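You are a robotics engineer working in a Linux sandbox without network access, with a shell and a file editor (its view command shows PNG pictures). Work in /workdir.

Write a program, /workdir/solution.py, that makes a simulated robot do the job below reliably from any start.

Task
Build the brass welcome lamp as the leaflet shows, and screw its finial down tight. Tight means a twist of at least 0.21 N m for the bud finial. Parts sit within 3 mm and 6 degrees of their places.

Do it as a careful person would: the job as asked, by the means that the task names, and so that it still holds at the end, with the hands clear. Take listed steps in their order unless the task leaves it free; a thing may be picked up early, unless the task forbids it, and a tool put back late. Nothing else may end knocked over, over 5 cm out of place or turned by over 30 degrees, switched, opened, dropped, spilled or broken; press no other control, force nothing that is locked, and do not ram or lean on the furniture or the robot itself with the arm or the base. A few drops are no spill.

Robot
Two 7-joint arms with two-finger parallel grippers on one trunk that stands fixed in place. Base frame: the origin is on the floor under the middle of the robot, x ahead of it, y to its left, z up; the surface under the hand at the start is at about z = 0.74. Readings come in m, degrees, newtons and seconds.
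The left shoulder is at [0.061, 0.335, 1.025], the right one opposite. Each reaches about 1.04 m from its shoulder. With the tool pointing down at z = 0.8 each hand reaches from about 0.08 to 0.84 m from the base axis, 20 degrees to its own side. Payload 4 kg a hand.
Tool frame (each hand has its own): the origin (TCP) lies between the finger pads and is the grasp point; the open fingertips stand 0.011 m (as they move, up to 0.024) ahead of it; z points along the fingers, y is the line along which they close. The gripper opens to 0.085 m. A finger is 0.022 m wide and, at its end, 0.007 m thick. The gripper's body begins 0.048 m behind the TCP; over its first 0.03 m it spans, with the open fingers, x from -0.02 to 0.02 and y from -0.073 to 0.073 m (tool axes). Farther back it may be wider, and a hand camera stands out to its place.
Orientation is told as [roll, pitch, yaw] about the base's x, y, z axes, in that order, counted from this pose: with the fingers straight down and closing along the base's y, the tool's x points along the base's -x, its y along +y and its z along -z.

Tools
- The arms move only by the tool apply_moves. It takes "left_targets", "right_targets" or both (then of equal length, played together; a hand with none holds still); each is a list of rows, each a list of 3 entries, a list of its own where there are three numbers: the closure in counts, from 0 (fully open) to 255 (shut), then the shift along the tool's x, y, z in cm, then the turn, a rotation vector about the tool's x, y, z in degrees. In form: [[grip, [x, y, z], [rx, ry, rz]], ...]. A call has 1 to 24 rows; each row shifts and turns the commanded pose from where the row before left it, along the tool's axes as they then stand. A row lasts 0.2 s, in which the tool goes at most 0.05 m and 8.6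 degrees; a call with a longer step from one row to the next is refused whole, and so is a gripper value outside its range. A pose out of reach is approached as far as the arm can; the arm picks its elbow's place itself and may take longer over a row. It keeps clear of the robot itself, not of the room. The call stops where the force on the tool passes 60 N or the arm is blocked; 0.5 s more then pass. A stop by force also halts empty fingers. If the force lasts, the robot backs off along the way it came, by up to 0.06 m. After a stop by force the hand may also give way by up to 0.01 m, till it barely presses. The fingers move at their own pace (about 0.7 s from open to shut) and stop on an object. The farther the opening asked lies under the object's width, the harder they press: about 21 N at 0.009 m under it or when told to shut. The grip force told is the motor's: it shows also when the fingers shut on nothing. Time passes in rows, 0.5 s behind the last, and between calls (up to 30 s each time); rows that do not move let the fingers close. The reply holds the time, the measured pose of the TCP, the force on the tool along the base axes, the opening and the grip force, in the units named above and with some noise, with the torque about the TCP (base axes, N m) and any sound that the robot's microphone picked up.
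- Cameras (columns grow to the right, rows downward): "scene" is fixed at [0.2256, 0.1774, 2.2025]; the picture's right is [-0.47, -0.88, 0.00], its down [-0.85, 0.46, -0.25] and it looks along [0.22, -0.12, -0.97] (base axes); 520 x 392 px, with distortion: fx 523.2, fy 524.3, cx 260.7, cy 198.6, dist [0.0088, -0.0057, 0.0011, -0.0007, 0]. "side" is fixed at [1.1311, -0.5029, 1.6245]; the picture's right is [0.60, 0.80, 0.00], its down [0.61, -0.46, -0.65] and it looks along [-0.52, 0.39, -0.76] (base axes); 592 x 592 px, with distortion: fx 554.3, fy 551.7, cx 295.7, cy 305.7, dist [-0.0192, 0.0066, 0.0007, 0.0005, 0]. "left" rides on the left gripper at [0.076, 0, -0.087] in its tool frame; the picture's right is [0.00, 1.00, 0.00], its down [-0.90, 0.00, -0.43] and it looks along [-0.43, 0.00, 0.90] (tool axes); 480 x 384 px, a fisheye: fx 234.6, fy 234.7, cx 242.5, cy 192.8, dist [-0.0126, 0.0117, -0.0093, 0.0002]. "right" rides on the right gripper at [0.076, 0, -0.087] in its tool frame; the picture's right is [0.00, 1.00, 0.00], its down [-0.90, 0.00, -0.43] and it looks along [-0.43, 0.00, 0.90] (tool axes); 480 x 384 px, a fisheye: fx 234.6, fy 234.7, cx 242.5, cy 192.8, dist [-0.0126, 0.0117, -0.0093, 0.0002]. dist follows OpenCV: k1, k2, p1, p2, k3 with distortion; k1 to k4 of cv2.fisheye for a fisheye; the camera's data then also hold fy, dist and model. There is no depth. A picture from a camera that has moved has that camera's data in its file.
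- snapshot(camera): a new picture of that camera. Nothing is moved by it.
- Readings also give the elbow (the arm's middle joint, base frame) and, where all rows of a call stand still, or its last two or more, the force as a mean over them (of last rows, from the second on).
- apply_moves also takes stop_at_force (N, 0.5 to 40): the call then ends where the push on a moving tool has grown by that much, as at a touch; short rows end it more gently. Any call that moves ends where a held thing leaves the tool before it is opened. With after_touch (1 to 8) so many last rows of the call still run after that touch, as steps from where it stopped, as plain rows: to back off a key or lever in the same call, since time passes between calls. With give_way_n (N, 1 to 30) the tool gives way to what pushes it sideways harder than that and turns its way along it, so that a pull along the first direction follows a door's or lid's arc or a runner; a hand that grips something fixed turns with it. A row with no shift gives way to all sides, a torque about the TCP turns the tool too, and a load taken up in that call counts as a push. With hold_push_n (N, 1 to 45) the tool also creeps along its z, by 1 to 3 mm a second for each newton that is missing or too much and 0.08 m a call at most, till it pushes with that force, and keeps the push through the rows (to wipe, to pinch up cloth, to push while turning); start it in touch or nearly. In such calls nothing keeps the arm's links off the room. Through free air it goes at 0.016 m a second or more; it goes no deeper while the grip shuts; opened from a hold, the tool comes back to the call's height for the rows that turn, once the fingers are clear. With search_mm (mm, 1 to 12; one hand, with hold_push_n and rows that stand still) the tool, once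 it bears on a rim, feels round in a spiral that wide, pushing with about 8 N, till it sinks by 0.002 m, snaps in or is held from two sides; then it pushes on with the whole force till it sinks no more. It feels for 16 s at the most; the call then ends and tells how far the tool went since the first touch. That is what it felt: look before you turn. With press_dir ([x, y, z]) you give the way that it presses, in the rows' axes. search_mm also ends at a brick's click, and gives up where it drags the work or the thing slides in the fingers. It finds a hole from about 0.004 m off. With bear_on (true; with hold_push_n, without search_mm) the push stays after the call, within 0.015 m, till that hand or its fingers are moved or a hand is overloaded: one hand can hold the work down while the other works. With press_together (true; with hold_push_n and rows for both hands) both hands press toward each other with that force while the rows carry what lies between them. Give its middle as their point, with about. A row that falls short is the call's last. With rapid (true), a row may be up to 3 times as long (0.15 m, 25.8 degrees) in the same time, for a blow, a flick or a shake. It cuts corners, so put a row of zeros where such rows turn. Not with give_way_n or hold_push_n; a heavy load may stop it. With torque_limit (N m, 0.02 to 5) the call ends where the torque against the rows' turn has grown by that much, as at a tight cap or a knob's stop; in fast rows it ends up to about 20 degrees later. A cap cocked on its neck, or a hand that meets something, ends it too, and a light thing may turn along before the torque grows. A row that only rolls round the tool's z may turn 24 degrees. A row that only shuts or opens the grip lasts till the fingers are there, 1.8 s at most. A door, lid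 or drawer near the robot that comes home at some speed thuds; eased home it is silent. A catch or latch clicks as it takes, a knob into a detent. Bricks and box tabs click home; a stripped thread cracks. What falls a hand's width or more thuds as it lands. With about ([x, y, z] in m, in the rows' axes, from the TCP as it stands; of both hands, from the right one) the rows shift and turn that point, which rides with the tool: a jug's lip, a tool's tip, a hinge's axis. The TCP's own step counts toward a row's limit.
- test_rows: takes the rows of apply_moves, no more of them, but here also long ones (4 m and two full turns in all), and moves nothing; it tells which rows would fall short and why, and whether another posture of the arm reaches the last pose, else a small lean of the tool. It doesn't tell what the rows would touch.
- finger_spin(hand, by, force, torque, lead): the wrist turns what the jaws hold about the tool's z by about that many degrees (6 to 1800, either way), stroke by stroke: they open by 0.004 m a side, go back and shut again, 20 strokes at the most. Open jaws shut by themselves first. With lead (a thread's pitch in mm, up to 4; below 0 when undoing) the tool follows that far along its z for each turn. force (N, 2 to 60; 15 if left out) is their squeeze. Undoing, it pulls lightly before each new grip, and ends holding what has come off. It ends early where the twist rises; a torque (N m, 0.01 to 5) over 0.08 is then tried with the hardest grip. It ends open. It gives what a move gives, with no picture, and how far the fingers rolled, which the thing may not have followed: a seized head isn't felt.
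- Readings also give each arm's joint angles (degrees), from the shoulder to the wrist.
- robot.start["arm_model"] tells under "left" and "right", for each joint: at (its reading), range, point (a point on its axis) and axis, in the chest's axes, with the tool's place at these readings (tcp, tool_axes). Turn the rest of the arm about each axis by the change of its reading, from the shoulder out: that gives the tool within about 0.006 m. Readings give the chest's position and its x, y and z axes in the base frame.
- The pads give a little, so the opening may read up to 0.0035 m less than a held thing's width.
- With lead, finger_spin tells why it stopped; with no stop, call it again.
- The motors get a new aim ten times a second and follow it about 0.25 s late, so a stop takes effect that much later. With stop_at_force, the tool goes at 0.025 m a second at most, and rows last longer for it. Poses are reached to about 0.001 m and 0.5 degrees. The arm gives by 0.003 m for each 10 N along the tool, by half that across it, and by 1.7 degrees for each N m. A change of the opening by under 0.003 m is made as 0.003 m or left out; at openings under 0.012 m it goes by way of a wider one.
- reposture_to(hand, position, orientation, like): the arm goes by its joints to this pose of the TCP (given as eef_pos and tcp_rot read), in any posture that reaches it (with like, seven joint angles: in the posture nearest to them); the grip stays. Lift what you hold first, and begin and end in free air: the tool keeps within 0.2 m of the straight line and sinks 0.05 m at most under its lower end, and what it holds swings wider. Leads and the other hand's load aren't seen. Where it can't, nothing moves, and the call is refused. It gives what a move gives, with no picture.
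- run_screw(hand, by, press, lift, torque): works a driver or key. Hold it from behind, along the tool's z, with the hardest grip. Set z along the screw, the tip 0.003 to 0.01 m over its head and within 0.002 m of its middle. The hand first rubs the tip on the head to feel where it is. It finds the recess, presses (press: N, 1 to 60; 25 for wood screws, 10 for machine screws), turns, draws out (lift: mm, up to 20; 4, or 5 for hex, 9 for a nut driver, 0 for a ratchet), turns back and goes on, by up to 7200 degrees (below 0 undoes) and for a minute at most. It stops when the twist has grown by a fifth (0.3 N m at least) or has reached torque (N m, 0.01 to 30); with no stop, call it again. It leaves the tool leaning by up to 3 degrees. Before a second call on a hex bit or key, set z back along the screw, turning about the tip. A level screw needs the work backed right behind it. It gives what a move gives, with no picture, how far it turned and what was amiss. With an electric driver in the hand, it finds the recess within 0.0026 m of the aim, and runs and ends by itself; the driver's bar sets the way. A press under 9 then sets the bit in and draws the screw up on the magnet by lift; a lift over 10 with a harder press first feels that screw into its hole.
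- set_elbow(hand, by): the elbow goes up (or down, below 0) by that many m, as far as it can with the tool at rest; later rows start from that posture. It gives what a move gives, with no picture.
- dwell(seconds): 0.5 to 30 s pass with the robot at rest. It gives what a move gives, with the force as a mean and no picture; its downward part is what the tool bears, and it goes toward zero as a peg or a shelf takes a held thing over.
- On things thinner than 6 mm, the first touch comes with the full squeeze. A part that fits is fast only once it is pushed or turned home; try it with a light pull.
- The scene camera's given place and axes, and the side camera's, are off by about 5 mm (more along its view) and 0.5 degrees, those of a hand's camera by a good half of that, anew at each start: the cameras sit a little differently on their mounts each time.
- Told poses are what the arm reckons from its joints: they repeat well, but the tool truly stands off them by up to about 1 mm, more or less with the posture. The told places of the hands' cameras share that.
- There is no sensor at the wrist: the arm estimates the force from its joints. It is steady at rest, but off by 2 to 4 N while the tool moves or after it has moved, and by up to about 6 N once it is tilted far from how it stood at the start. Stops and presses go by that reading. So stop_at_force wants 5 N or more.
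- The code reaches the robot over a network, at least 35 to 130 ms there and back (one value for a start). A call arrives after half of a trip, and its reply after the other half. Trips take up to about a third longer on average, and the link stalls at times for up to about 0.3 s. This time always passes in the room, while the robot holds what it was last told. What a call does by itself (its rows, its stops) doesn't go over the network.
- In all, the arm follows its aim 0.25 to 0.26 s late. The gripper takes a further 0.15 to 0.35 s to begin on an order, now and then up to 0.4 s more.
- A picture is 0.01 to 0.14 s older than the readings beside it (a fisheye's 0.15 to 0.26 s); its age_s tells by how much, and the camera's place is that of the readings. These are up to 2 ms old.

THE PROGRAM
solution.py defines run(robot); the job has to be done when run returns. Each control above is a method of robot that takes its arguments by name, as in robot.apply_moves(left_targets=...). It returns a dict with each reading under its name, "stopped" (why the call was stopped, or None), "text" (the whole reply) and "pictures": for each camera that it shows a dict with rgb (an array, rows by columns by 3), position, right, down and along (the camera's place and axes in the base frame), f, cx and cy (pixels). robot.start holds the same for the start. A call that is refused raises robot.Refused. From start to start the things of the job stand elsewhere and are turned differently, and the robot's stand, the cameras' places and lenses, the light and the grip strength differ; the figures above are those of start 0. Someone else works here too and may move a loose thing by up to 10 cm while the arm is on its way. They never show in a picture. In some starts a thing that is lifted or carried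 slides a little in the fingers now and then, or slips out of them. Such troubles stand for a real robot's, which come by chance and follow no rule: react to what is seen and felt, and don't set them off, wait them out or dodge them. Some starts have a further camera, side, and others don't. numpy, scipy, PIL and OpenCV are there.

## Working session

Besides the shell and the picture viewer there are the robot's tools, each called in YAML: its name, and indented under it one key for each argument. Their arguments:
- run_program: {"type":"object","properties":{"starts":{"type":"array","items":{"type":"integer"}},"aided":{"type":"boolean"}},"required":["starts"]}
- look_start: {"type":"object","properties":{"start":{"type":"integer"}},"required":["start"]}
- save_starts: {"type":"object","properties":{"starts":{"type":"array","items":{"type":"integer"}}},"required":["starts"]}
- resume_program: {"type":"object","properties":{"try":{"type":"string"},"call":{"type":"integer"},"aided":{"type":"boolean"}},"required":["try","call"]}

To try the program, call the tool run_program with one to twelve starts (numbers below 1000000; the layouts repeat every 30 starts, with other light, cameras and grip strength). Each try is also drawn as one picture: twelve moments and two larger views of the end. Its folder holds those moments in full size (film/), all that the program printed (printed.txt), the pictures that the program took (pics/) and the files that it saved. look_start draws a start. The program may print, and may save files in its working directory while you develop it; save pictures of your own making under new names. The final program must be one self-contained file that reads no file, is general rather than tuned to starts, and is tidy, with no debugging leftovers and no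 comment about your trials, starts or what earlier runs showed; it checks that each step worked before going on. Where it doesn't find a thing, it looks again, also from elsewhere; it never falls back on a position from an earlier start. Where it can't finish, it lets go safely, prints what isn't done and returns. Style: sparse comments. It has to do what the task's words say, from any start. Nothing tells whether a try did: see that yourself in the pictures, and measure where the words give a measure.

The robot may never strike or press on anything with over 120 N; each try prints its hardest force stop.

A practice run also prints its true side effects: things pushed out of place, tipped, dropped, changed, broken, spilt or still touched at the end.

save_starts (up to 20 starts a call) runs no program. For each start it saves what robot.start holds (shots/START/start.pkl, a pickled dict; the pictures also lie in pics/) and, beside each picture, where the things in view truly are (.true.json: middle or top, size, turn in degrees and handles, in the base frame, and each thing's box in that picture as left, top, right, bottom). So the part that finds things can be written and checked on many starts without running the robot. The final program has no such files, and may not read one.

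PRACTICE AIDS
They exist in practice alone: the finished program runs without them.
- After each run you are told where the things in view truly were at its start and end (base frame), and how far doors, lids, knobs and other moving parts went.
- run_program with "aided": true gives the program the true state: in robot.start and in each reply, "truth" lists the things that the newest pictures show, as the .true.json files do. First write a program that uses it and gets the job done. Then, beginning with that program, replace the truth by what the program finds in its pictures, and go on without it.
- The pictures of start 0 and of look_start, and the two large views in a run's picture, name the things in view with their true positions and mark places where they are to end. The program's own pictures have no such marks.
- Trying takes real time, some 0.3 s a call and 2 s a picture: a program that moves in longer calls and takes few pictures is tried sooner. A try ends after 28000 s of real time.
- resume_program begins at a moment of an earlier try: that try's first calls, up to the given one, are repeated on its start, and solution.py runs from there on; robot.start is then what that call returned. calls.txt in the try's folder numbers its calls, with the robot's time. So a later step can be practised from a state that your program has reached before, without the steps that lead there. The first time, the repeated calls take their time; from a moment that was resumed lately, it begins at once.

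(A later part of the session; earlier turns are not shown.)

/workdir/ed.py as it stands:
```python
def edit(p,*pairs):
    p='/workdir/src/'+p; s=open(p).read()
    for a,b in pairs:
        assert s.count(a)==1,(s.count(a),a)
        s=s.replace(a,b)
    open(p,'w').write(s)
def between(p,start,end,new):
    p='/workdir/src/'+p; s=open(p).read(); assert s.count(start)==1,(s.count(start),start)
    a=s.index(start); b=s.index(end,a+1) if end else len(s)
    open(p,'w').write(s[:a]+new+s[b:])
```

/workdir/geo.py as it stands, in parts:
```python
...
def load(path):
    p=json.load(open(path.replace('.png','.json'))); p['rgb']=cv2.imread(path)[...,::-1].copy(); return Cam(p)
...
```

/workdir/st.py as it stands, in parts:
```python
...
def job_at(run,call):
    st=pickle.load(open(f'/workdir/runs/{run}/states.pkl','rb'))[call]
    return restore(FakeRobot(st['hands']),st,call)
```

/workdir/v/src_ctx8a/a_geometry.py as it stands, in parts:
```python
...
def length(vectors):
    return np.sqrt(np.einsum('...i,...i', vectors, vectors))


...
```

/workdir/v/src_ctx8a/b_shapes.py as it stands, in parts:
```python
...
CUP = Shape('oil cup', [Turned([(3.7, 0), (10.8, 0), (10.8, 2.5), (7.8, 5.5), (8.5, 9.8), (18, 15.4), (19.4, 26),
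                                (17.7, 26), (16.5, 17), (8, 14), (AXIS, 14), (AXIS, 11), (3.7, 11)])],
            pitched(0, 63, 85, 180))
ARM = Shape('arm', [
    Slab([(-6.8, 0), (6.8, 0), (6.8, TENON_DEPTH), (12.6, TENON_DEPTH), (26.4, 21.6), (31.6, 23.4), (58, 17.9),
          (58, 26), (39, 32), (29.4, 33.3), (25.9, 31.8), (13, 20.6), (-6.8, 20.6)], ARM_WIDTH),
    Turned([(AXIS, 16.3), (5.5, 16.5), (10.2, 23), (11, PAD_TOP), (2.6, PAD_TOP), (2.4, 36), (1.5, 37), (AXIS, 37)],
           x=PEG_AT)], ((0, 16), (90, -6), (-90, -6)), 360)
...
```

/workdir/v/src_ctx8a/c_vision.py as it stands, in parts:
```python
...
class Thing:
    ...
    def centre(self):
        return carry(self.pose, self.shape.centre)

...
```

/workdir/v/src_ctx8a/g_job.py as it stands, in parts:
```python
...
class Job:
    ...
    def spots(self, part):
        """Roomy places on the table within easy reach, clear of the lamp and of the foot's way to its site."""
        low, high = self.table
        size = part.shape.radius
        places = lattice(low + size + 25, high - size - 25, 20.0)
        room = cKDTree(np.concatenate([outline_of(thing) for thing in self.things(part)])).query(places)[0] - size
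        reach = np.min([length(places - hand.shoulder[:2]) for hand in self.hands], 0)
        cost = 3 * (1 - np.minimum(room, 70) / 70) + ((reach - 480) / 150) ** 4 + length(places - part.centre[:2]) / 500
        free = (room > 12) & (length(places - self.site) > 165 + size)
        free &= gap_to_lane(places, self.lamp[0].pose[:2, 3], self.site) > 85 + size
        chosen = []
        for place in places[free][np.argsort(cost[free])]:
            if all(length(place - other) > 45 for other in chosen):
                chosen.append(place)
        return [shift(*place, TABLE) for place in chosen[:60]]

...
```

run_program:
  starts: [52,53,54,55,56,57]

```text
start 52: the program ran to its end; ended at 1883 s after 1237 calls; force stops 0; side effects: wl arm3 on the floor; picture: runs/034_start52/film.png
truly, at the start (base frame, m): lamp foot middle [0.63, 0.08, 0.858], turned -90.0 degrees; bell sleeve middle [0.456, 0.275, 0.758], turned -22.0 degrees; large drip dish middle [0.669, 0.275, 0.749], turned 88.0 degrees; ball sleeve middle [0.523, -0.044, 0.76], turned -62.0 degrees; arm hub middle [0.573, 0.535, 0.752], turned -133.0 degrees; lamp arm middle [0.424, -0.064, 0.75], turned 32.0 degrees; oil cup middle [0.515, 0.105, 0.753], turned 158.0 degrees; lamp arm middle [0.508, 0.188, 0.75], turned -179.0 degrees; oil cup middle [0.826, -0.278, 0.753], turned 87.0 degrees; lamp arm middle [0.685, -0.268, 0.75], turned 172.0 degrees; oil cup middle [0.628, -0.187, 0.753], turned -4.0 degrees; lamp arm middle [0.744, -0.057, 0.75], turned 35.0 degrees; oil cup middle [0.71, -0.214, 0.753], turned 104.0 degrees; lamp arm middle [0.437, -0.237, 0.75], turned 125.0 degrees; oil cup middle [0.772, 0.061, 0.753], turned -120.0 degrees; lamp arm middle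 [0.714, -0.146, 0.75], turned 153.0 degrees
truly, at the end (base frame, m): lamp foot middle [0.53, 0.083, 0.858], turned -95.0 degrees; bell sleeve middle [0.529, 0.083, 0.785], turned 0.0 degrees; large drip dish middle [0.53, 0.082, 0.812], turned 75.0 degrees; ball sleeve middle [0.529, 0.083, 0.841], turned -62.0 degrees; arm hub middle [0.53, 0.083, 0.873], turned 150.0 degrees; lamp arm middle [0.479, 0.054, 0.882], turned -150.0 degrees; oil cup middle [0.436, 0.138, 0.753], turned 162.0 degrees; lamp arm middle [0.582, 0.113, 0.882], turned 30.0 degrees; oil cup middle [0.826, -0.278, 0.753], turned 87.0 degrees; lamp arm middle [0.479, 0.114, 0.882], turned 150.0 degrees; oil cup middle [0.628, -0.187, 0.753], turned -4.0 degrees; lamp arm middle [0.49, -0.271, 0.008], turned 61.0 degrees; oil cup middle [0.71, -0.214, 0.753], turned 104.0 degrees; lamp arm middle [0.531, 0.143, 0.882], turned 90.0 degrees; oil cup middle [0.772, 0.061, 0.753], turned -120.0 degrees; lamp arm middle [0.582, 0.053, 0.882], turned -30.0 degrees
Stopped: dev limit
Not done: arm: 1 not on the lamp; hub cap: 1 not on the lamp; spool sleeve: 1 not on the lamp; small dish: 1 not on the lamp; finial: 1 not on the lamp; oil cup: 6 not on the lamp; finial: not tight

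start 53: the program ran to its end; ended at 1751 s after 1144 calls; force stops 0; side effects: none; picture: runs/034_start53/film.png
truly, at the start (base frame, m): lamp foot middle [0.602, 0.097, 0.858], turned -91.0 degrees; bell sleeve middle [0.595, 0.537, 0.758], turned 176.0 degrees; large drip dish middle [0.595, 0.303, 0.749], turned -164.0 degrees; ball sleeve middle [0.74, 0.065, 0.76], turned -10.0 degrees; arm hub middle [0.428, 0.389, 0.752], turned 173.0 degrees; lamp arm middle [0.385, -0.039, 0.75], turned -95.0 degrees; oil cup middle [0.648, -0.101, 0.753], turned 95.0 degrees; lamp arm middle [0.538, -0.048, 0.75], turned 102.0 degrees; oil cup middle [0.736, -0.047, 0.753], turned 112.0 degrees; lamp arm middle [0.628, -0.28, 0.75], turned -121.0 degrees; oil cup middle [0.769, -0.342, 0.753], turned -115.0 degrees; lamp arm middle [0.577, -0.361, 0.75], turned 169.0 degrees; oil cup middle [0.666, -0.026, 0.753], turned -148.0 degrees; lamp arm middle [0.47, -0.402, 0.75], turned 94.0 degrees; oil cup middle [0.612, -0.186, 0.753], turned 119.0 degrees; lamp arm middle [0.657, -0.392, 0.75], turned -97.0 degrees
truly, at the end (base frame, m): lamp foot middle [0.538, 0.083, 0.858], turned -97.0 degrees; bell sleeve middle [0.539, 0.083, 0.785], turned 117.0 degrees; large drip dish middle [0.539, 0.083, 0.812], turned -164.0 degrees; ball sleeve middle [0.538, 0.082, 0.841], turned -24.0 degrees; arm hub middle [0.538, 0.083, 0.873], turned 90.0 degrees; lamp arm middle [0.487, 0.054, 0.883], turned -150.0 degrees; oil cup middle [0.538, -0.005, 0.906], turned 140.0 degrees; lamp arm middle [0.59, 0.112, 0.883], turned 29.0 degrees; oil cup middle [0.538, 0.172, 0.906], turned 98.0 degrees; lamp arm middle [0.589, 0.054, 0.883], turned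 -30.0 degrees; oil cup middle [0.614, 0.039, 0.906], turned -39.0 degrees; lamp arm middle [0.538, 0.024, 0.883], turned -90.0 degrees; oil cup middle [0.462, 0.128, 0.906], turned 152.0 degrees; lamp arm middle [0.487, 0.113, 0.883], turned 149.0 degrees; oil cup middle [0.616, 0.126, 0.906], turned 75.0 degrees; lamp arm middle [0.538, 0.143, 0.883], turned 90.0 degrees
The lamp is built and its finial is tight.

start 54: the program ran to its end; ended at 1754 s after 1149 calls; force stops 0; side effects: none; picture: runs/034_start54/film.png
truly, at the start (base frame, m): lamp foot middle [0.472, 0.051, 0.858], turned 172.0 degrees; bell sleeve middle [0.691, -0.009, 0.758], turned 98.0 degrees; large drip dish middle [0.64, 0.137, 0.749], turned 4.0 degrees; ball sleeve middle [0.348, 0.039, 0.76], turned -118.0 degrees; arm hub middle [0.371, 0.195, 0.752], turned -3.0 degrees; lamp arm middle [0.527, -0.39, 0.75], turned -62.0 degrees; oil cup middle [0.593, 0.001, 0.753], turned 94.0 degrees; lamp arm middle [0.552, -0.228, 0.75], turned 23.0 degrees; oil cup middle [0.7, -0.264, 0.753], turned 6.0 degrees; lamp arm middle [0.371, -0.096, 0.75], turned -119.0 degrees; oil cup middle [0.699, -0.336, 0.753], turned -80.0 degrees; lamp arm middle [0.469, -0.113, 0.75], turned 44.0 degrees; oil cup middle [0.656, -0.146, 0.753], turned 2.0 degrees; lamp arm middle [0.339, -0.339, 0.75], turned -90.0 degrees; oil cup middle [0.393, -0.475, 0.753], turned 96.0 degrees; lamp arm middle [0.576, -0.529, 0.75], turned 15.0 degrees
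truly, at the end (base frame, m): lamp foot middle [0.472, 0.051, 0.858], turned 172.0 degrees; bell sleeve middle [0.471, 0.052, 0.785], turned 82.0 degrees; large drip dish middle [0.471, 0.051, 0.812], turned 0.0 degrees; ball sleeve middle [0.471, 0.052, 0.841], turned -133.0 degrees; arm hub middle [0.472, 0.051, 0.873], turned 30.0 degrees; lamp arm middle [0.523, 0.08, 0.883], turned 30.0 degrees; oil cup middle [0.471, -0.038, 0.906], turned 94.0 degrees; lamp arm middle [0.472, -0.009, 0.883], turned -90.0 degrees; oil cup middle [0.471, 0.139, 0.906], turned 66.0 degrees; lamp arm middle [0.472, 0.11, 0.883], turned 90.0 degrees; oil cup middle [0.548, 0.006, 0.906], turned -80.0 degrees; lamp arm middle [0.42, 0.022, 0.883], turned -151.0 degrees; oil cup middle [0.394, 0.008, 0.906], turned -13.0 degrees; lamp arm middle [0.523, 0.021, 0.883], turned -30.0 degrees; oil cup middle [0.396, 0.095, 0.906], turned -69.0 degrees; lamp arm middle [0.421, 0.081, 0.883], turned 149.0 degrees
The lamp is built and its finial is tight.

start 55: the program ran to its end; ended at 1932 s after 1247 calls; force stops 0; side effects: none; picture: runs/034_start55/film.png
truly, at the start (base frame, m): lamp foot middle [0.577, 0.075, 0.858], turned -93.0 degrees; bell sleeve middle [0.76, 0.29, 0.758], turned 127.0 degrees; large drip dish middle [0.595, 0.238, 0.749], turned 173.0 degrees; ball sleeve middle [0.445, 0.032, 0.76], turned 157.0 degrees; arm hub middle [0.547, 0.41, 0.752], turned 65.0 degrees; lamp arm middle [0.384, -0.175, 0.75], turned 146.0 degrees; oil cup middle [0.584, -0.072, 0.753], turned 146.0 degrees; lamp arm middle [0.672, -0.434, 0.75], turned 61.0 degrees; oil cup middle [0.7, -0.173, 0.753], turned -41.0 degrees; lamp arm middle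 [0.724, 0.086, 0.75], turned -4.0 degrees; oil cup middle [0.471, -0.394, 0.753], turned 77.0 degrees; lamp arm middle [0.772, -0.287, 0.75], turned 142.0 degrees; oil cup middle [0.694, -0.023, 0.753], turned -100.0 degrees; lamp arm middle [0.398, -0.405, 0.75], turned -148.0 degrees; oil cup middle [0.578, -0.414, 0.753], turned 76.0 degrees; lamp arm middle [0.422, -0.039, 0.75], turned 177.0 degrees
truly, at the end (base frame, m): lamp foot middle [0.567, 0.045, 0.858], turned -94.0 degrees; bell sleeve middle [0.567, 0.044, 0.785], turned 94.0 degrees; large drip dish middle [0.567, 0.045, 0.812], turned 176.0 degrees; ball sleeve middle [0.567, 0.045, 0.841], turned 141.0 degrees; arm hub middle [0.567, 0.045, 0.873], turned 12.0 degrees; lamp arm middle [0.586, 0.101, 0.883], turned 72.0 degrees; oil cup middle [0.626, -0.022, 0.906], turned 129.0 degrees; lamp arm middle [0.509, 0.033, 0.883], turned -168.0 degrees; oil cup middle [0.509, 0.111, 0.906], turned -112.0 degrees; lamp arm middle [0.625, 0.057, 0.883], turned 12.0 degrees; oil cup middle [0.481, 0.027, 0.906], turned 73.0 degrees; lamp arm middle [0.528, 0.089, 0.883], turned 131.0 degrees; oil cup middle [0.654, 0.063, 0.906], turned 166.0 degrees; lamp arm middle [0.607, 0.0, 0.883], turned -48.0 degrees; oil cup middle [0.595, 0.129, 0.906], turned 56.0 degrees; lamp arm middle [0.549, -0.011, 0.883], turned -108.0 degrees
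The lamp is built and its finial is tight.

start 56: the program ran to its end; ended at 1916 s after 1251 calls; force stops 0; side effects: none; picture: runs/034_start56/film.png
truly, at the start (base frame, m): lamp foot middle [0.68, -0.02, 0.858], turned -90.0 degrees; bell sleeve middle [0.638, 0.108, 0.758], turned -133.0 degrees; large drip dish middle [0.776, 0.176, 0.749], turned 20.0 degrees; ball sleeve middle [0.639, 0.208, 0.76], turned -72.0 degrees; arm hub middle [0.596, 0.381, 0.752], turned -165.0 degrees; lamp arm middle [0.527, -0.538, 0.75], turned 33.0 degrees; oil cup middle [0.837, -0.127, 0.753], turned -137.0 degrees; lamp arm middle [0.466, -0.317, 0.75], turned -55.0 degrees; oil cup middle [0.774, -0.298, 0.753], turned 96.0 degrees; lamp arm middle [0.711, -0.141, 0.75], turned -112.0 degrees; oil cup middle [0.649, -0.135, 0.753], turned -123.0 degrees; lamp arm middle [0.84, -0.43, 0.75], turned 12.0 degrees; oil cup middle [0.488, -0.073, 0.753], turned 173.0 degrees; lamp arm middle [0.701, -0.478, 0.75], turned 7.0 degrees; oil cup middle [0.471, -0.232, 0.753], turned -66.0 degrees; lamp arm middle [0.583, -0.122, 0.75], turned 87.0 degrees
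truly, at the end (base frame, m): lamp foot middle [0.533, 0.035, 0.858], turned -82.0 degrees; bell sleeve middle [0.534, 0.035, 0.785], turned -144.0 degrees; large drip dish middle [0.532, 0.035, 0.812], turned 0.0 degrees; ball sleeve middle [0.533, 0.034, 0.841], turned -73.0 degrees; arm hub middle [0.534, 0.034, 0.873], turned -169.0 degrees; lamp arm middle [0.573, -0.01, 0.883], turned -49.0 degrees; oil cup middle [0.592, -0.031, 0.906], turned -66.0 degrees; lamp arm middle [0.495, 0.079, 0.883], turned 131.0 degrees; oil cup middle [0.621, 0.051, 0.906], turned 151.0 degrees; lamp arm middle [0.592, 0.046, 0.883], turned 11.0 degrees; oil cup middle [0.505, -0.049, 0.906], turned -98.0 degrees; lamp arm middle [0.475, 0.023, 0.883], turned -169.0 degrees; oil cup middle [0.476, 0.101, 0.906], turned 18.0 degrees; lamp arm middle [0.514, -0.022, 0.883], turned -109.0 degrees; oil cup middle [0.562, 0.119, 0.906], turned -39.0 degrees; lamp arm middle [0.552, 0.091, 0.883], turned 71.0 degrees
The lamp is built and its finial is tight.

start 57: the program ran to its end; ended at 2017 s after 1309 calls; force stops 0; side effects: none; picture: runs/034_start57/film.png
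truly, at the start (base frame, m): lamp foot middle [0.63, 0.056, 0.858], turned -82.0 degrees; bell sleeve middle [0.413, 0.251, 0.758], turned -156.0 degrees; large drip dish middle [0.627, 0.266, 0.749], turned -93.0 degrees; ball sleeve middle [0.504, 0.259, 0.76], turned -17.0 degrees; arm hub middle [0.56, 0.447, 0.752], turned -164.0 degrees; lamp arm middle [0.672, -0.204, 0.75], turned -178.0 degrees; oil cup middle [0.407, -0.002, 0.753], turned 161.0 degrees; lamp arm middle [0.434, -0.293, 0.75], turned 103.0 degrees; oil cup middle [0.688, -0.095, 0.753], turned 119.0 degrees; lamp arm middle [0.584, -0.442, 0.75], turned -122.0 degrees; oil cup middle [0.681, -0.35, 0.753], turned -159.0 degrees; lamp arm middle [0.44, -0.408, 0.75], turned -173.0 degrees; oil cup middle [0.757, -0.362, 0.753], turned 78.0 degrees; lamp arm middle [0.487, -0.362, 0.76], turned -5.0 degrees; oil cup middle [0.775, 0.009, 0.753], turned -156.0 degrees; lamp arm middle [0.771, -0.206, 0.75], turned 105.0 degrees
truly, at the end (base frame, m): lamp foot middle [0.584, 0.014, 0.858], turned -85.0 degrees; bell sleeve middle [0.583, 0.015, 0.785], turned -111.0 degrees; large drip dish middle [0.585, 0.014, 0.812], turned -92.0 degrees; ball sleeve middle [0.584, 0.014, 0.841], turned -17.0 degrees; arm hub middle [0.584, 0.014, 0.873], turned 134.0 degrees; lamp arm middle [0.543, 0.057, 0.883], turned 134.0 degrees; oil cup middle [0.609, 0.1, 0.906], turned 131.0 degrees; lamp arm middle [0.601, 0.071, 0.883], turned 74.0 degrees; oil cup middle [0.671, 0.035, 0.906], turned 57.0 degrees; lamp arm middle [0.527, 0.0, 0.883], turned -166.0 degrees; oil cup middle [0.646, -0.049, 0.906], turned -11.0 degrees; lamp arm middle [0.642, 0.029, 0.883], turned 13.0 degrees; oil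 cup middle [0.56, -0.07, 0.906], turned -178.0 degrees; lamp arm middle [0.626, -0.028, 0.883], turned -46.0 degrees; oil cup middle [0.523, 0.079, 0.906], turned 179.0 degrees; lamp arm middle [0.568, -0.042, 0.883], turned -106.0 degrees
The lamp is built and its finial is tight.
```

```bash
cd /workdir; for r in runs/034_*; do echo "== $r"; grep -E '^(SETBACK|SLID|TIGHT|BOLDER|RESEATED|HAND OVER)' $r/log.txt | cut -c1-130; done; grep -n -E '^(STEP|ADD|SET ASIDE|SETBACK|SITE|HAND OVER)' runs/034_start52/log.txt | cut -c1-170 | head -70
```

```text
== runs/034_start52
SETBACK the oil cup is not where it was expected 
SETBACK the right hand lost what it held 
SETBACK the left hand lost what it held 
SETBACK the arm cannot be set down as it is held 
SETBACK the right hand lost what it held 
BOLDER 0.0
BOLDER 1.5
BOLDER 3.0
BOLDER 4.5
SETBACK the arm lies where neither hand can take it 
SETBACK not all parts were seen 
SETBACK not all parts were seen 
BOLDER 0.0
BOLDER 1.5
BOLDER 3.0
BOLDER 4.5
SETBACK the arm lies where neither hand can take it 
SETBACK not all parts were seen 
SETBACK not all parts were seen 
== runs/034_start53
SLID small dish 0.62 0.76 [-0.6 -0.1  1.6  0.2 -1.1 -0.1]
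TIGHT True -1.1550556436018269
== runs/034_start54
TIGHT True -0.05412840269116259
== runs/034_start55
SLID large dish 0.44 0.62 [ 0.7  0.1  0.1 -3.7 -0.3 -4.4]
SETBACK the left hand lost what it held 
TIGHT True -1.0683780853089502
== runs/034_start56
TIGHT True -1.0731504973650772
== runs/034_start57
SETBACK the spool sleeve has moved 
TIGHT True -1.595764037150957
7:STEP survey call 6 cpu 1 clock 12 MB 180
65:STEP bell sleeve call 60 cpu 77 clock 269 MB 272
66:SITE [629.8  80.2] [520.7  79.2]
67:SET ASIDE oil cup [514.6 104.9 752.8] to [427.3 531.4] left (38, 52.0, 0.1322314049586777) can_take tilt 0 0
77:SETBACK the oil cup is not where it was expected 
78:STEP survey call 70 cpu 83 clock 303 MB 272
120:STEP bell sleeve call 124 cpu 100 clock 360 MB 281
121:SITE [630.  80.] [522.6  79.2]
148:STEP bell sleeve call 151 cpu 101 clock 389 MB 281
149:SITE [529.9  82.4] [529.9  82.4]
150:SET ASIDE finial [642.8 391.8 756. ] to [410.8 526. ] left (32, 46.0, 0.3) can_take tilt 90 90
184:STEP bell sleeve call 180 cpu 106 clock 421 MB 281
185:SITE [529.9  82.4] [529.9  82.4]
186:SET ASIDE arm [506.2 187.2 751.6] to [ 453.9 -449.9] right (6.6, 19.6, 0.08462809917355371) can_take tilt 16 16
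210:SETBACK the right hand lost what it held 
211:STEP survey call 203 cpu 111 clock 445 MB 281
260:STEP bell sleeve call 262 cpu 131 clock 511 MB 294
261:SITE [530.   82.7] [530.   82.7]
262:SET ASIDE arm [507.9 188.5 751.5] to [ 453.7 -449.9] right (6.6, 19.6, 0.08462809917355371) can_take tilt 16 16
301:STEP bell sleeve call 296 cpu 138 clock 578 MB 294
302:SITE [530.   82.7] [530.   82.7]
303:STEP bell sleeve call 296 cpu 142 clock 583 MB 294
304:ADD bell sleeve [455.7 274.4 757.7] left [29.4 43.4  0.5] cost 0.65 way [0. 0. 1.]
324:SETBACK the left hand lost what it held 
325:STEP survey call 315 cpu 143 clock 599 MB 294
369:STEP bell sleeve call 371 cpu 160 clock 660 MB 306
370:SITE [530.3  82.8] [530.3  82.8]
371:STEP bell sleeve call 371 cpu 165 clock 664 MB 306
372:ADD bell sleeve [452.4 276.1 757.7] left [29.4 43.4  0.5] cost 0.65 way [0. 0. 1.]
424:STEP large dish call 416 cpu 166 clock 722 MB 306
425:ADD large dish [668.7 275.  749.3] left [26.  40.   0.5] cost 0.69 way [0. 0. 1.]
475:STEP ball sleeve call 459 cpu 167 clock 768 MB 306
476:ADD ball sleeve [523.6 -44.4 760.2] left [38.  52.   0.5] cost 0.98 way [0. 0. 1.]
531:STEP hub call 507 cpu 169 clock 828 MB 306
532:ADD hub [572.9 535.1 752.8] left [78.  85.3  0.5] cost 0.66 way [0. 0. 1.]
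587:STEP arm call 555 cpu 170 clock 878 MB 306
588:ADD arm [ 714.  -145.6  751.5] right [ 6.6 19.6  0. ] cost 0.61 way [0. 0. 1.]
639:STEP arm call 599 cpu 171 clock 933 MB 306
640:ADD arm [ 491.5 -449.1  751.5] right [ 6.6 19.6  0. ] cost 0.68 way [0. 0. 1.]
693:STEP arm call 645 cpu 172 clock 987 MB 306
694:ADD arm [ 436.6 -237.7  751.4] left [ 6.6 19.6  0. ] cost 0.28 way [0. 0. 1.]
748:STEP arm call 692 cpu 173 clock 1045 MB 306
749:ADD arm [ 684.5 -268.4  751.6] right [ 6.6 19.6  0. ] cost 0.37 way [0. 0. 1.]
800:STEP arm call 736 cpu 174 clock 1098 MB 306
801:ADD arm [425.  -64.  751.4] left [ 6.6 19.6  0. ] cost 0.49 way [0. 0. 1.]
859:STEP arm call 786 cpu 175 clock 1163 MB 306
860:SET ASIDE arm [745.8 -56.6 751.5] to [543.8 289.3] right (6.6, 16.6, 0.8385123966942148) can_add tilt 16 16
885:SETBACK the arm cannot be set down as it is held 
886:STEP survey call 808 cpu 175 clock 1187 MB 306
953:STEP arm call 876 cpu 201 clock 1285 MB 322
954:ADD arm [ 504.2 -449.9  751.5] right [ 6.6 19.6  0.1] cost 0.45 way [0. 0. 1.]
979:SETBACK the right hand lost what it held 
980:STEP survey call 898 cpu 202 clock 1319 MB 322
1035:STEP arm call 955 cpu 235 clock 1406 MB 329
1037:STEP arm call 955 cpu 235 clock 1406 MB 329
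1039:STEP arm call 955 cpu 235 clock 1406 MB 329
1041:STEP arm call 955 cpu 236 clock 1407 MB 329
1043:SETBACK the arm lies where neither hand can take it 
1044:STEP survey call 955 cpu 236 clock 1407 MB 329
1095:SETBACK not all parts were seen 
1096:STEP survey call 1011 cpu 253 clock 1493 MB 332
1147:SETBACK not all parts were seen 
1148:STEP survey call 1067 cpu 281 clock 1582 MB 332
1200:STEP arm call 1123 cpu 313 clock 1680 MB 347
1202:STEP arm call 1123 cpu 320 clock 1687 MB 347
1204:STEP arm call 1123 cpu 328 clock 1694 MB 347
1206:STEP arm call 1123 cpu 335 clock 1702 MB 347
1208:SETBACK the arm lies where neither hand can take it 
1209:STEP survey call 1123 cpu 342 clock 1709 MB 347
1260:SETBACK not all parts were seen 
```

```bash
cd /workdir && sed -n '67,77p;186,210p;859,900p;950,982p' runs/034_start52/log.txt | sed -E 's/q \[[^]]*\] \[[^]]*\]//' | cut -c1-210
```

```text
SET ASIDE oil cup [514.6 104.9 752.8] to [427.3 531.4] left (38, 52.0, 0.1322314049586777) can_take tilt 0 0
 .61 r appl 14  t121 [ 379.6 -479.7 1109.4] F [-0.1  0.  -1.7] w85.2 M [0.04, -0.14, -0.12]   
 .62 r repo 0  t122 [ 380.3 -479.7 1110.4] F [-0.7  0.4 -1.6] w85.2 M [-0.02, -0.2, -0.12]   
 .63 l appl 16  t126 [522.  107.  838.6] F [ 1.3  0.  -1.8] w85.2 M [-0.43, 0.27, 0.1]   
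 .64 l appl 1  t127 [522.  107.1 838.6] F [ 1.2  0.  -1.7] w52.4 M [-0.44, 0.25, 0.09]   
 .65 l appl 7  t129 [470.   53.5 838.9] F [ 1.4  1.8 -0.2] w52.4 M [-0.42, 0.17, -0.06]   
 .66 l appl 1  t130 [470.   53.1 839. ] F [ 1.1  1.7 -0.7] w52.4 M [-0.39, 0.12, -0.08]   
 .68 l appl 7  t132 [511.9 125.2 838.6] F [-1.7  1.1 -1. ] w52.4 M [-0.34, -0.27, 0.04]   
 .69 l appl 1  t132 [511.6 125.  838.6] F [-1.8  1.1 -0.9] w52.4 M [-0.34, -0.26, 0.06]   
fit 0 grasp oil cup score 0.00 at [514.3 105.  739.8] moved [-0.3  0.1  0.  -0.  -0.  -0. ] doubt [13.58, 18.71, 0.4]
SETBACK the oil cup is not where it was expected 
SET ASIDE arm [506.2 187.2 751.6] to [ 453.9 -449.9] right (6.6, 19.6, 0.08462809917355371) can_take tilt 16 16
 .181 l appl 10  t295 [ 381.   480.4 1110.2] F [-0.9  0.8 -1.4] w46.4 M [-0.34, -0.1, -0.14]   
 .182 l repo 0  t297 [ 379.9  480.4 1109.3] F [ 0.4 -1.2 -0.3] w46.4 M [-0.06, 0.08, -0.01]   
 .183 r appl 24  t302 [510.9 187.8 990.1] F [-0.3 -1.9 -2.5] w85.2 M [0.06, -0.32, 0.26]   
 .184 r appl 5  t304 [509.6 188.  836.2] F [-0.2 -0.5 -3.2] w85.2 M [-0.05, -0.22, 0.09]   
 .185 r appl 1  t306 [509.9 187.5 835.7] F [-0.1 -0.6 -3.5] w19.2 M [-0.03, -0.23, 0.11]   
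 .186 r appl 2  t306 [509.9 207.  836.3] F [ 0.2 -0.2 -3.3] w19.2 M [-0.1, -0.34, 0.08]   
 .187 r appl 1  t307 [509.6 207.1 836.6] F [ 0.3 -0.3 -3.2] w19.2 M [-0.09, -0.33, 0.09]   
 .189 r appl 4  t309 [510.9 167.  835.7] F [-1.3  0.4 -3.1] w19.2 M [-0.16, -0.47, 0.04]   
 .190 r appl 1  t309 [510.7 167.4 835.6] F [-1.2  0.4 -3.3] w19.2 M [-0.15, -0.48, 0.03]   
fit 15 grasp arm score 0.75 at [543.6 187.7 742.9] moved [ 0.4  0.  -0.   0.  -0.   0.3] doubt [0.37, 0.16, 0.35]
fit 16 confirm arm score 0.75 at [543.6 187.7 742.9] moved [ 0.  0. -0. -0. -0.  0.] doubt [0.37, 0.16, 0.35]
 .192 r appl 2  t310 [510.6 187.5 835.9] F [-0.5 -2.2 -3.5] w19.2 M [0.08, -0.51, 0.16]   
 .193 r appl 1  t311 [511.9 186.8 836.7] F [-0.7 -1.3 -3.2] w19.2 M [-0.04, -0.52, 0.07]   
 .194 r appl 11 {'stop_at_force': 8} t314 [511.4 187.2 782.3] F [-1.  -2.1 -3.9] w19.2 M [0.15, -0.47, 0.15]   
 .195 r appl 4 {'stop_at_force': 6} t315 [511.6 187.2 778.3] F [-1.2 -2.1 -3.1] w19.2 M [0.09, -0.41, 0.1]   
 .196 r appl 1  t316 [511.6 187.2 778.5] F [-1.2 -2.  -3. ] w19.2 M [0.09, -0.4, 0.1]   
fit 17 confirm arm score 0.74 at [543.6 187.8 743. ] moved [-0.1  0.1  0.1  0.  -0.   0.1] doubt [0.35, 0.13, 0.3]
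 .198 r appl 1  t317 [510.7 187.6 775.3] F [-0.5 -2.  -3.1] w19.2 M [0.16, -0.33, 0.09]   
 .199 r appl 1  t318 [512.  187.  776.9] F [-0.3 -1.9 -3.2] w19.2 M [0.18, -0.31, 0.03]   
 .200 r appl 1  t318 [510.5 187.3 775.8] F [-0.1 -1.6 -3.2] w19.2 M [0.12, -0.27, 0.03]   
 .201 r appl 1  t319 [510.7 187.2 775.9] F [-0.2 -1.3 -2.6] w19.2 M [0.09, -0.23, 0.0]   
 .202 r appl 1  t321 [511.  187.1 776. ] F [ 0.  -1.7 -2.4] w6.8 M [0.13, -0.21, 0.03]   
 .203 r appl 8  t322 [511.6 186.9 805. ] F [-0.7 -0.8 -3.9] w0.0 M [0.07, -0.49, 0.0]  row 4 (right hand): the held thing left the tool 
SETBACK the right hand lost what it held 
STEP arm call 786 cpu 175 clock 1163 MB 306
SET ASIDE arm [745.8 -56.6 751.5] to [543.8 289.3] right (6.6, 16.6, 0.8385123966942148) can_add tilt 16 16
 .787 l appl 21  t1173 [ 379.5  479.6 1111.6] F [ 0.6 -2.5 -1.1] w19.2 M [0.12, 0.27, -0.02]   
 .788 l repo 0  t1174 [ 380.1  479.8 1109.5] F [ 0.4 -0.2  0.2] w19.2 M [-0.24, 0.13, -0.06]   
 .789 r appl 20  t1179 [733.4 -64.9 839.2] F [ 0.  -0.8 -1.3] w19.2 M [-0.01, -0.14, -0.02]   
 .790 r appl 1  t1180 [733.3 -65.5 839.9] F [-0.2 -1.  -1.2] w16.0 M [0.03, -0.15, -0.04]   
 .791 r appl 2  t1181 [745.2 -81.6 839.6] F [-1.  -0.4 -2.1] w16.4 M [0.02, -0.23, -0.08]   
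 .792 r appl 1  t1182 [745.3 -81.6 839.9] F [-1.2 -0.4 -2.2] w16.4 M [0.01, -0.25, -0.07]   
 .794 r appl 4  t1184 [721.8 -49.8 839.7] F [-1.3 -1.6 -2.1] w16.4 M [0.03, -0.48, 0.0]   
 .795 r appl 1  t1184 [721.9 -49.9 839.6] F [-1.3 -1.3 -2.1] w16.4 M [0.0, -0.48, 0.0]   
fit 139 grasp arm score 0.82 at [714.2 -79.3 742.9] moved [-1.5 -1.   0.1  0.  -0.  -0.1] doubt [0.3, 0.31, 0.39]
fit 140 confirm arm score 0.82 at [714.2 -79.3 743. ] moved [ 0.  -0.   0.1  0.  -0.   0. ] doubt [0.3, 0.31, 0.39]
 .797 r appl 2  t1185 [731.5 -65.9 839.8] F [-0.6 -0.7 -2.5] w16.4 M [-0.06, -0.38, 0.03]   
 .798 r appl 11 {'stop_at_force': 8} t1188 [732.  -67.  786.9] F [-1.1  0.1 -1.7] w16.0 M [0.02, -0.34, 0.17]   
 .799 r appl 4 {'stop_at_force': 6} t1190 [731.9 -66.1 781.2] F [-0.8  0.2 -1.7] w16.4 M [-0.05, -0.37, 0.18]   
 .800 r appl 1  t1190 [732.4 -65.9 782. ] F [-0.8  0.1 -1.6] w16.4 M [-0.04, -0.36, 0.18]   
fit 141 confirm arm score 0.85 at [714.2 -79.2 743.1] moved [ 0.   0.1  0.1  0.  -0.  -0. ] doubt [0.19, 0.17, 0.38]
 .802 r appl 1  t1191 [732.  -67.1 780. ] F [-1.   0.6 -2. ] w16.4 M [-0.06, -0.42, 0.11]   
 .803 r appl 1  t1192 [732.6 -65.5 780.2] F [-1.   0.  -2.2] w16.4 M [0.03, -0.39, 0.14]   
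 .804 r appl 1  t1193 [731.9 -66.3 780. ] F [-0.9 -0.5 -2.3] w16.4 M [0.07, -0.31, 0.1]   
 .805 r appl 1  t1194 [732.  -66.3 779.9] F [-0.8 -0.5 -2.4] w6.8 M [0.06, -0.31, 0.11]   
 .806 r appl 8  t1196 [731.2 -66.4 840.4] F [-0.3 -1.  -2.8] w6.8 M [0.11, -0.2, 0.15]   
 .807 r appl 1  t1197 [731.1 -66.5 839.7] F [-0.2 -0.9 -2.6] w6.8 M [0.12, -0.18, 0.14]   
fit 142 check_hold arm score 0.80 at [-31.1  -0.4  29.5] moved [ 0.1 -0.4  0.2 -0.2  0.2  0.2] doubt [0.22, 0.31, 0.26]
fit 143 check_hold arm score 0.80 at [-31.   -0.2  29.3] moved [ 0.3 -0.2  0.  -0.7  0.6 -0.1] doubt [0.45, 0.44, 1.07]
fit 144 check_hold arm score 0.80 at [-31.1  -0.4  29.6] moved [ 0.  -0.   0.1 -0.1  0.1  0. ] doubt [0.22, 0.31, 0.26]
SETBACK the arm cannot be set down as it is held 
STEP survey call 808 cpu 175 clock 1187 MB 306
 .809 r appl 1  t1198 [731.1 -66.5 839.7] F [-0.2 -1.  -2.5] w6.8 M [0.12, -0.19, 0.14]   
fit 145 check_hold arm score 0.82 at [-31.1  -0.4  29.6] moved [ 0.   0.   0.1 -0.1  0.1 -0. ] doubt [0.21, 0.3, 0.26]
fit 146 check_hold arm score 0.83 at [-30.9  -0.3  29.4] moved [ 0.2  0.1 -0.2 -0.3  0.5 -0.1] doubt [0.44, 0.42, 1.03]
fit 147 check_hold arm score 0.83 at [-31.1  -0.4  29.7] moved [ 0.   0.   0.  -0.1  0.1 -0. ] doubt [0.21, 0.29, 0.26]
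 .811 r appl 21  t1203 [ 494.7 -461.8  842.3] F [-0.6  0.3 -2.2] w6.8 M [-0.15, -0.3, 0.08]   
 .812 r appl 1  t1203 [ 494.6 -461.8  842.1] F [-0.5  0.3 -2.8] w6.8 M [-0.13, -0.28, 0.08]   
fit 148 check_hold arm score 0.84 at [-31.1  -0.4  29.7] moved [-0. -0. -0.  0. -0.  0.] doubt [0.22, 0.4, 0.26]
fit 149 check_hold arm score 0.85 at [-31.   -0.2  29.1] moved [ 0.1  0.2 -0.6 -0.  -0.3 -0.1] doubt [0.46, 0.44, 1.11]
fit 150 check_hold arm score 0.84 at [-31.1  -0.4  29.6] moved [-0. -0. -0.  0. -0.  0.] doubt [0.22, 0.4, 0.26]
 .814 r appl 1  t1204 [ 496.6 -463.3  839.6] F [-0.9  0.4 -3.3] w6.8 M [-0.1, -0.34, 0.06]   
 .815 r appl 11 {'stop_at_force': 8} t1207 [ 496.6 -463.1  784.4] F [-0.6 -0.3 -3. ] w6.8 M [-0.06, -0.16, 0.04]   
 .816 r appl 7 {'stop_at_force': 5} t1209 [ 495.8 -463.6  779.9] F [-1.7 -0.3  1.5] w6.8 M [0.16, -0.34, 0.08]   
 .817 r appl 1  t1210 [ 495.7 -463.7  779.8] F [-0.9 -0.2 -2.1] w16.8 M [-0.01, -0.27, 0.04]   
 .818 r appl 5  t1212 [ 497.1 -462.6  838.2] F [-0.4  0.1 -1.9] w16.4 M [-0.12, -0.13, 0.0]   
SECOND LOOK oil cup [436.4 138.4 752.9] 0.65 0.65 0 0
SECOND LOOK finial [434.  521.7 756. ] 0.69 0.69 90 91
survey [('oil cup', 827, -278, 753, 1.06, 0), ('oil cup', 771, 62, 753, 1.06, 0), ('oil cup', 711, -214, 753, 1.05, 0), ('oil cup', 628, -188, 753, 1.04, 0), ('oil cup', 624, -382, 753, 1.02, 0), ('oil cup', 43
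STEP arm call 876 cpu 201 clock 1285 MB 322
ADD arm [ 504.2 -449.9  751.5] right [ 6.6 19.6  0.1] cost 0.45 way [0. 0. 1.]
 .877 r appl 22  t1311 [ 501.9 -453.8  836.2] F [-1.3  2.1  1. ] w85.2 M [0.18, -0.4, 0.18]   
 .878 r appl 1  t1313 [ 502.  -453.8  836.2] F [-1.7  2.1  0.9] w20.0 M [0.17, -0.44, 0.2]   
 .879 r appl 2  t1314 [ 519.5 -463.9  835.8] F [-2.6  2.  -0.7] w20.0 M [0.07, -0.49, 0.23]   
 .880 r appl 1  t1314 [ 519.4 -463.7  835.6] F [-2.7  2.  -0.7] w20.0 M [0.08, -0.5, 0.23]   
 .882 r appl 4  t1316 [ 484.8 -443.9  836.2] F [-1.1  1.9 -0.7] w20.0 M [0.1, -0.29, 0.06]   
 .883 r appl 1  t1317 [ 484.9 -444.1  836. ] F [-1.1  1.9 -0.8] w20.0 M [0.1, -0.28, 0.04]   
fit 152 grasp arm score 0.74 at [ 485.7 -481.5  743. ] moved [-0.4  0.6  0.1 -0.   0.  -0. ] doubt [0.23, 0.32, 0.35]
fit 153 confirm arm score 0.73 at [ 485.8 -481.5  743.1] moved [ 0.   0.   0.1 -0.   0.   0. ] doubt [0.23, 0.32, 0.35]
 .885 r appl 2  t1318 [ 501.  -453.7  836.3] F [-1.   0.6 -0.9] w20.0 M [0.29, -0.2, 0.11]   
 .886 r appl 1  t1318 [ 501.3 -452.4  836.4] F [-0.9  0.7 -0.9] w20.0 M [0.23, -0.22, 0.13]   
 .887 r appl 1  t1319 [ 502.  -453.9  836.3] F [-0.9  0.7 -0.7] w20.0 M [0.23, -0.19, 0.11]   
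 .888 r appl 11 {'stop_at_force': 8} t1322 [ 501.2 -452.4  783.4] F [-0.9  0.  -0.7] w20.0 M [0.34, -0.29, 0.01]   
 .889 r appl 4 {'stop_at_force': 6} t1324 [ 501.3 -453.4  777. ] F [-1.5  1.3 -1.5] w20.0 M [0.12, -0.31, 0.0]   
 .890 r appl 1  t1324 [ 501.3 -453.3  777.3] F [-1.4  1.3 -1.5] w20.0 M [0.12, -0.3, 0.0]   
fit 154 confirm arm score 0.71 at [ 485.8 -481.5  743.2] moved [ 0.   0.   0.1  0.  -0.   0. ] doubt [0.2, 0.31, 0.32]
 .892 r appl 1  t1325 [ 501.4 -453.7  776.5] F [-1.5  1.5 -1.2] w20.0 M [0.15, -0.39, 0.08]   
 .893 r appl 1  t1326 [ 502.2 -453.1  776.4] F [-0.9  1.6 -1. ] w20.0 M [0.13, -0.31, 0.03]   
 .894 r appl 1  t1328 [ 502.2 -453.3  776.7] F [-0.5  1.5 -0.6] w6.8 M [0.1, -0.25, 0.03]   
 .895 r appl 8  t1330 [ 501.3 -453.7  836.3] F [-1.7  1.8 -0.4] w6.8 M [0.11, -0.33, -0.03]   
 .896 r appl 1  t1330 [ 501.3 -453.6  835.9] F [-1.7  1.9 -0.5] w6.8 M [0.09, -0.34, -0.03]   
fit 155 check_hold arm score 0.64 at [-9.8 -0.1 45.7] moved [-0.2  0.4 -0.1  0.1  0.   0. ] doubt [0.31, 0.36, 0.27]
fit 156 check_hold arm score 0.68 at [-9.2 -0.8 44.4] moved [ 0.4 -0.3 -1.4  0.8 -0.2  0.3] doubt [0.61, 0.44, 1.05]
fit 157 check_hold arm score 0.64 at [-9.9 -0.1 45.5] moved [-0.2  0.1 -0.1 -0.  -0.2 -0.1] doubt [0.29, 0.36, 0.27]
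 .898 r appl 24  t1332 [ 501.9 -453.3  909.2] F [-1.5  2.3  0.5] w0.0 M [0.17, -0.45, 0.06]  row 4 (right hand): the held thing left the tool 
SETBACK the right hand lost what it held 
STEP survey call 898 cpu 202 clock 1319 MB 322
 .899 r appl 1  t1333 [ 501.5 -453.5  909.2] F [-1.4  2.   0.9] w20.0 M [0.24, -0.44, 0.08]   heard: thud
 .900 r appl 11  t1336 [ 380.2 -480.3 1110.4] F [-1.   0.6 -0.2] w20.0 M [0.04, -0.35, -0.04]   
```

```bash
cd /workdir && grep '^survey' runs/034_start52/log.txt | sed -E 's/.*\)\] \[array\(\[([^]]*)\]\), array\(\[([^]]*)\]\)\] \[\(.leaflet/\1 | \2 leaflet/' | cut -c1-150; grep '^survey' runs/034_start52/log.txt | tail -5 | grep -o "('arm'[^)]*)"; ls runs/034_start52/film; sed -n '896,902p' runs/034_start52/calls.txt
```

```text
 379., -519. | 1057.,  678. leaflet', array([841.,  93.]), -3), ('rack', array([ 540.6, -210.7]), 0)]
 382., -519. | 1057.,  678. leaflet', array([841.,  93.]), -3), ('rack', array([ 540.4, -210.8]), 0)]
 382., -519. | 1054.,  678. leaflet', array([841.,  93.]), -3), ('rack', array([ 540.7, -210.9]), 0)]
 376., -519. | 1057.,  678. leaflet', array([841.,  93.]), -3), ('rack', array([ 540.6, -210.8]), 0)]
 382., -519. | 1057.,  678. leaflet', array([841.,  93.]), -3), ('rack', array([ 540.5, -210.8]), 0)]
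 382., -519. | 1054.,  678. leaflet', array([841.,  93.]), -3), ('rack', array([ 540.7, -210.7]), 0)]
 382., -519. | 1057.,  678. leaflet', array([841.,  93.]), -3), ('rack', array([ 540.7, -210.7]), 0)]
 382., -519. | 1057.,  678. leaflet', array([841.,  93.]), -3), ('rack', array([ 540.6, -210.9]), 0)]
 382., -519. | 1054.,  678. leaflet', array([841.,  93.]), -3), ('rack', array([ 540.6, -210.9]), 0)]
 382., -519. | 1057.,  678. leaflet', array([841.,  93.]), -3), ('rack', array([ 540.5, -210.7]), 0)]
 382., -519. | 1057.,  678. leaflet', array([841.,  93.]), -3), ('rack', array([ 540.5, -210.9]), 0)]
('arm', 558, 129, 748, 0.44, 90)
00_0s.png
01_50s.png
02_138s.png
03_191s.png
04_285s.png
05_394s.png
06_644s.png
07_888s.png
08_1095s.png
09_1280s.png
10_1610s.png
11_1883s.png
896 1330.4 s apply_moves
897 1330.5 s snapshot
898 1331.9 s apply_moves
899 1333.1 s apply_moves
900 1335.9 s apply_moves
901 1336.8 s reposture_to
902 1337.6 s apply_moves
```

View /workdir/runs/034_start52/film.png

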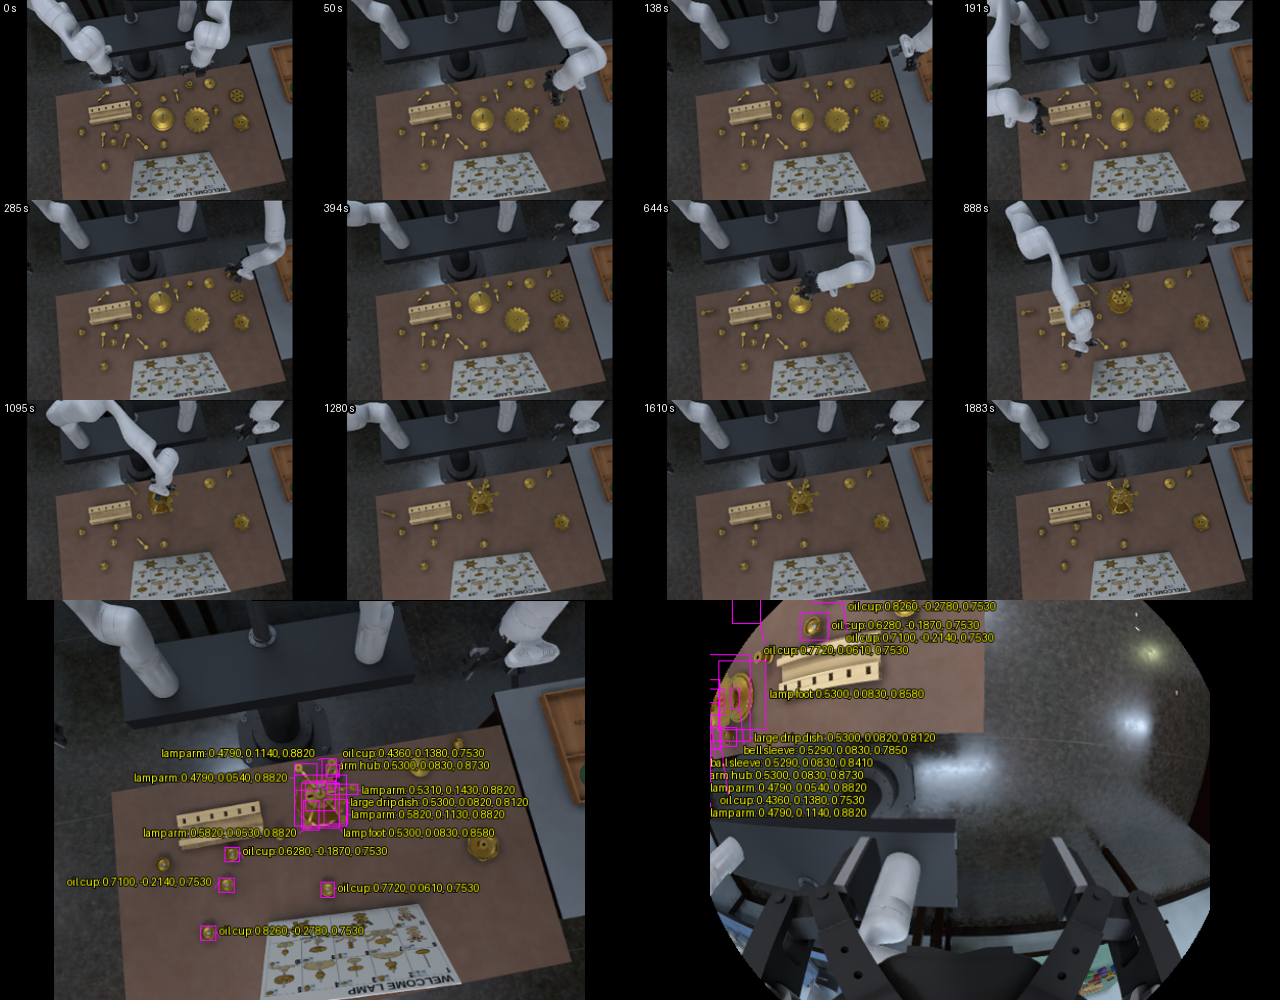

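```bash
cd /workdir && cat build.py && python3 - <<'E'
from ed import *
edit('g_job.py',
('''        """Roomy places on the table within easy reach, clear of the lamp and of the foot's way to its site."""''',
 '''        """Roomy places within easy reach, clear of the table's edges, the lamp and the foot's way to its site."""'''),
('''        cost = 3 * (1 - np.minimum(room, 70) / 70) + ((reach - 480) / 150) ** 4 + length(places - part.centre[:2]) / 500
''','''        edge = np.minimum(places - low, high - places).min(1)
        cost = 3 * np.maximum(1 - room / 70, 0) + 4 * np.maximum(1 - edge / 200, 0) ** 2
        cost += ((reach - 480) / 150) ** 4 + length(places - part.centre[:2]) / 500
'''))
E
cat > t43.py <<'E'
from st import *
for run in ('034_start52','034_start53','034_start54','034_start56'):
    st=pickle.load(open(f'/workdir/runs/{run}/states.pkl','rb'))
    ks=[k for k in sorted(st) if st[k]['rest']['site'] is not None]
    for k in (ks[0],ks[len(ks)//2]):
        job=job_at(run,k)
        for sh in (ARM,CUP):
            p=next((p for p in job.loose if p.shape is sh),None)
            if p: print(run,k,job.table,sh.name,[s[:2,3].round().astype(int).tolist() for s in job.spots(p)[:6]])
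E
python3 t43.py
```

```text
import glob,sys,re
final='final' in sys.argv
out=''
for f in sorted(glob.glob('/workdir/src/*.py')):
    s=open(f).read()
    if final:
        if s.startswith('#DEVFILE'): continue
        s=''.join(l.replace('#FINAL ','') for l in s.splitlines(True) if '#DEV' not in l)
    out+=s+('' if s.endswith('\n\n') else '\n')
for extra in sys.argv[1:]:
    if extra.endswith('.py'): out+=open(extra).read()
if 'resume' in sys.argv:
    import pickle,base64,zlib
    run,call=sys.argv[sys.argv.index('resume')+1:][:2]; call=int(call)
    st=pickle.load(open(f'/workdir/runs/{run}/states.pkl','rb'))[call]
    out=out.replace('    job = Job(robot)\n','    job = restore(robot, STATE, %d)\n'%call)
    out+='\nimport base64, zlib\nSTATE = pickle.loads(zlib.decompress(base64.b64decode(%r)))\n'%base64.b64encode(zlib.compress(pickle.dumps(st)))
out=re.sub(r'\n{4,}','\n\n\n',out).rstrip()+'\n'
open('/workdir/solution.py','w').write(out); compile(out,'solution.py','exec'); print(len(out.splitlines()),'lines')
034_start52 70 [array([ 379., -519.]), array([1057.,  678.])] arm [[508, -450], [448, -450], [548, 349], [528, -390], [648, -110], [568, 429]]
034_start52 70 [array([ 379., -519.]), array([1057.,  678.])] oil cup [[544, 335], [563, 433], [544, 276], [505, -431], [447, 590], [640, 472]]
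034_start52 599 [array([ 376., -519.]), array([1057.,  678.])] arm [[581, 289], [620, 329], [639, 269], [620, 389], [581, 489], [678, 309]]
034_start52 599 [array([ 376., -519.]), array([1057.,  678.])] oil cup [[561, 276], [580, 335], [619, 256], [600, 394], [639, 315], [580, 472]]
034_start53 90 [array([ 331., -522.]), array([1033.,  681.])] arm [[458, -433], [400, -453], [458, 553], [517, -453], [420, 592], [536, 454]]
034_start53 90 [array([ 331., -522.]), array([1033.,  681.])] oil cup [[477, 514], [536, 455], [653, 455], [575, -434], [477, 573], [594, -256]]
034_start53 619 [array([ 331., -522.]), array([1033.,  681.])] oil cup [[633, -316], [633, -375], [594, -414], [575, 277], [692, -355], [633, 257]]
034_start54 94 [array([ 283., -618.]), array([1024.,  579.])] arm [[605, -409], [566, -449], [663, -429], [547, -389], [547, -149], [605, -349]]
034_start54 94 [array([ 283., -618.]), array([1024.,  579.])] oil cup [[644, -432], [429, -530], [605, -373], [370, -530], [566, -137], [624, -295]]
034_start54 612 [array([ 283., -618.]), array([1024.,  579.])] oil cup [[585, -412], [585, -471], [644, -432], [546, -511], [585, -216], [429, -530]]
034_start56 91 [array([ 430., -615.]), array([1057.,  582.])] arm [[656, 293], [597, 273], [714, -226], [616, 513], [675, 493], [714, 293]]
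034_start56 91 [array([ 430., -615.]), array([1057.,  582.])] oil cup [[675, 298], [596, 278], [577, -468], [694, -272], [616, 514], [537, -154]]
034_start56 661 [array([ 430., -615.]), array([1057.,  582.])] oil cup [[616, 278], [616, 337], [616, 396], [655, 239], [655, 180], [518, -527]]
```

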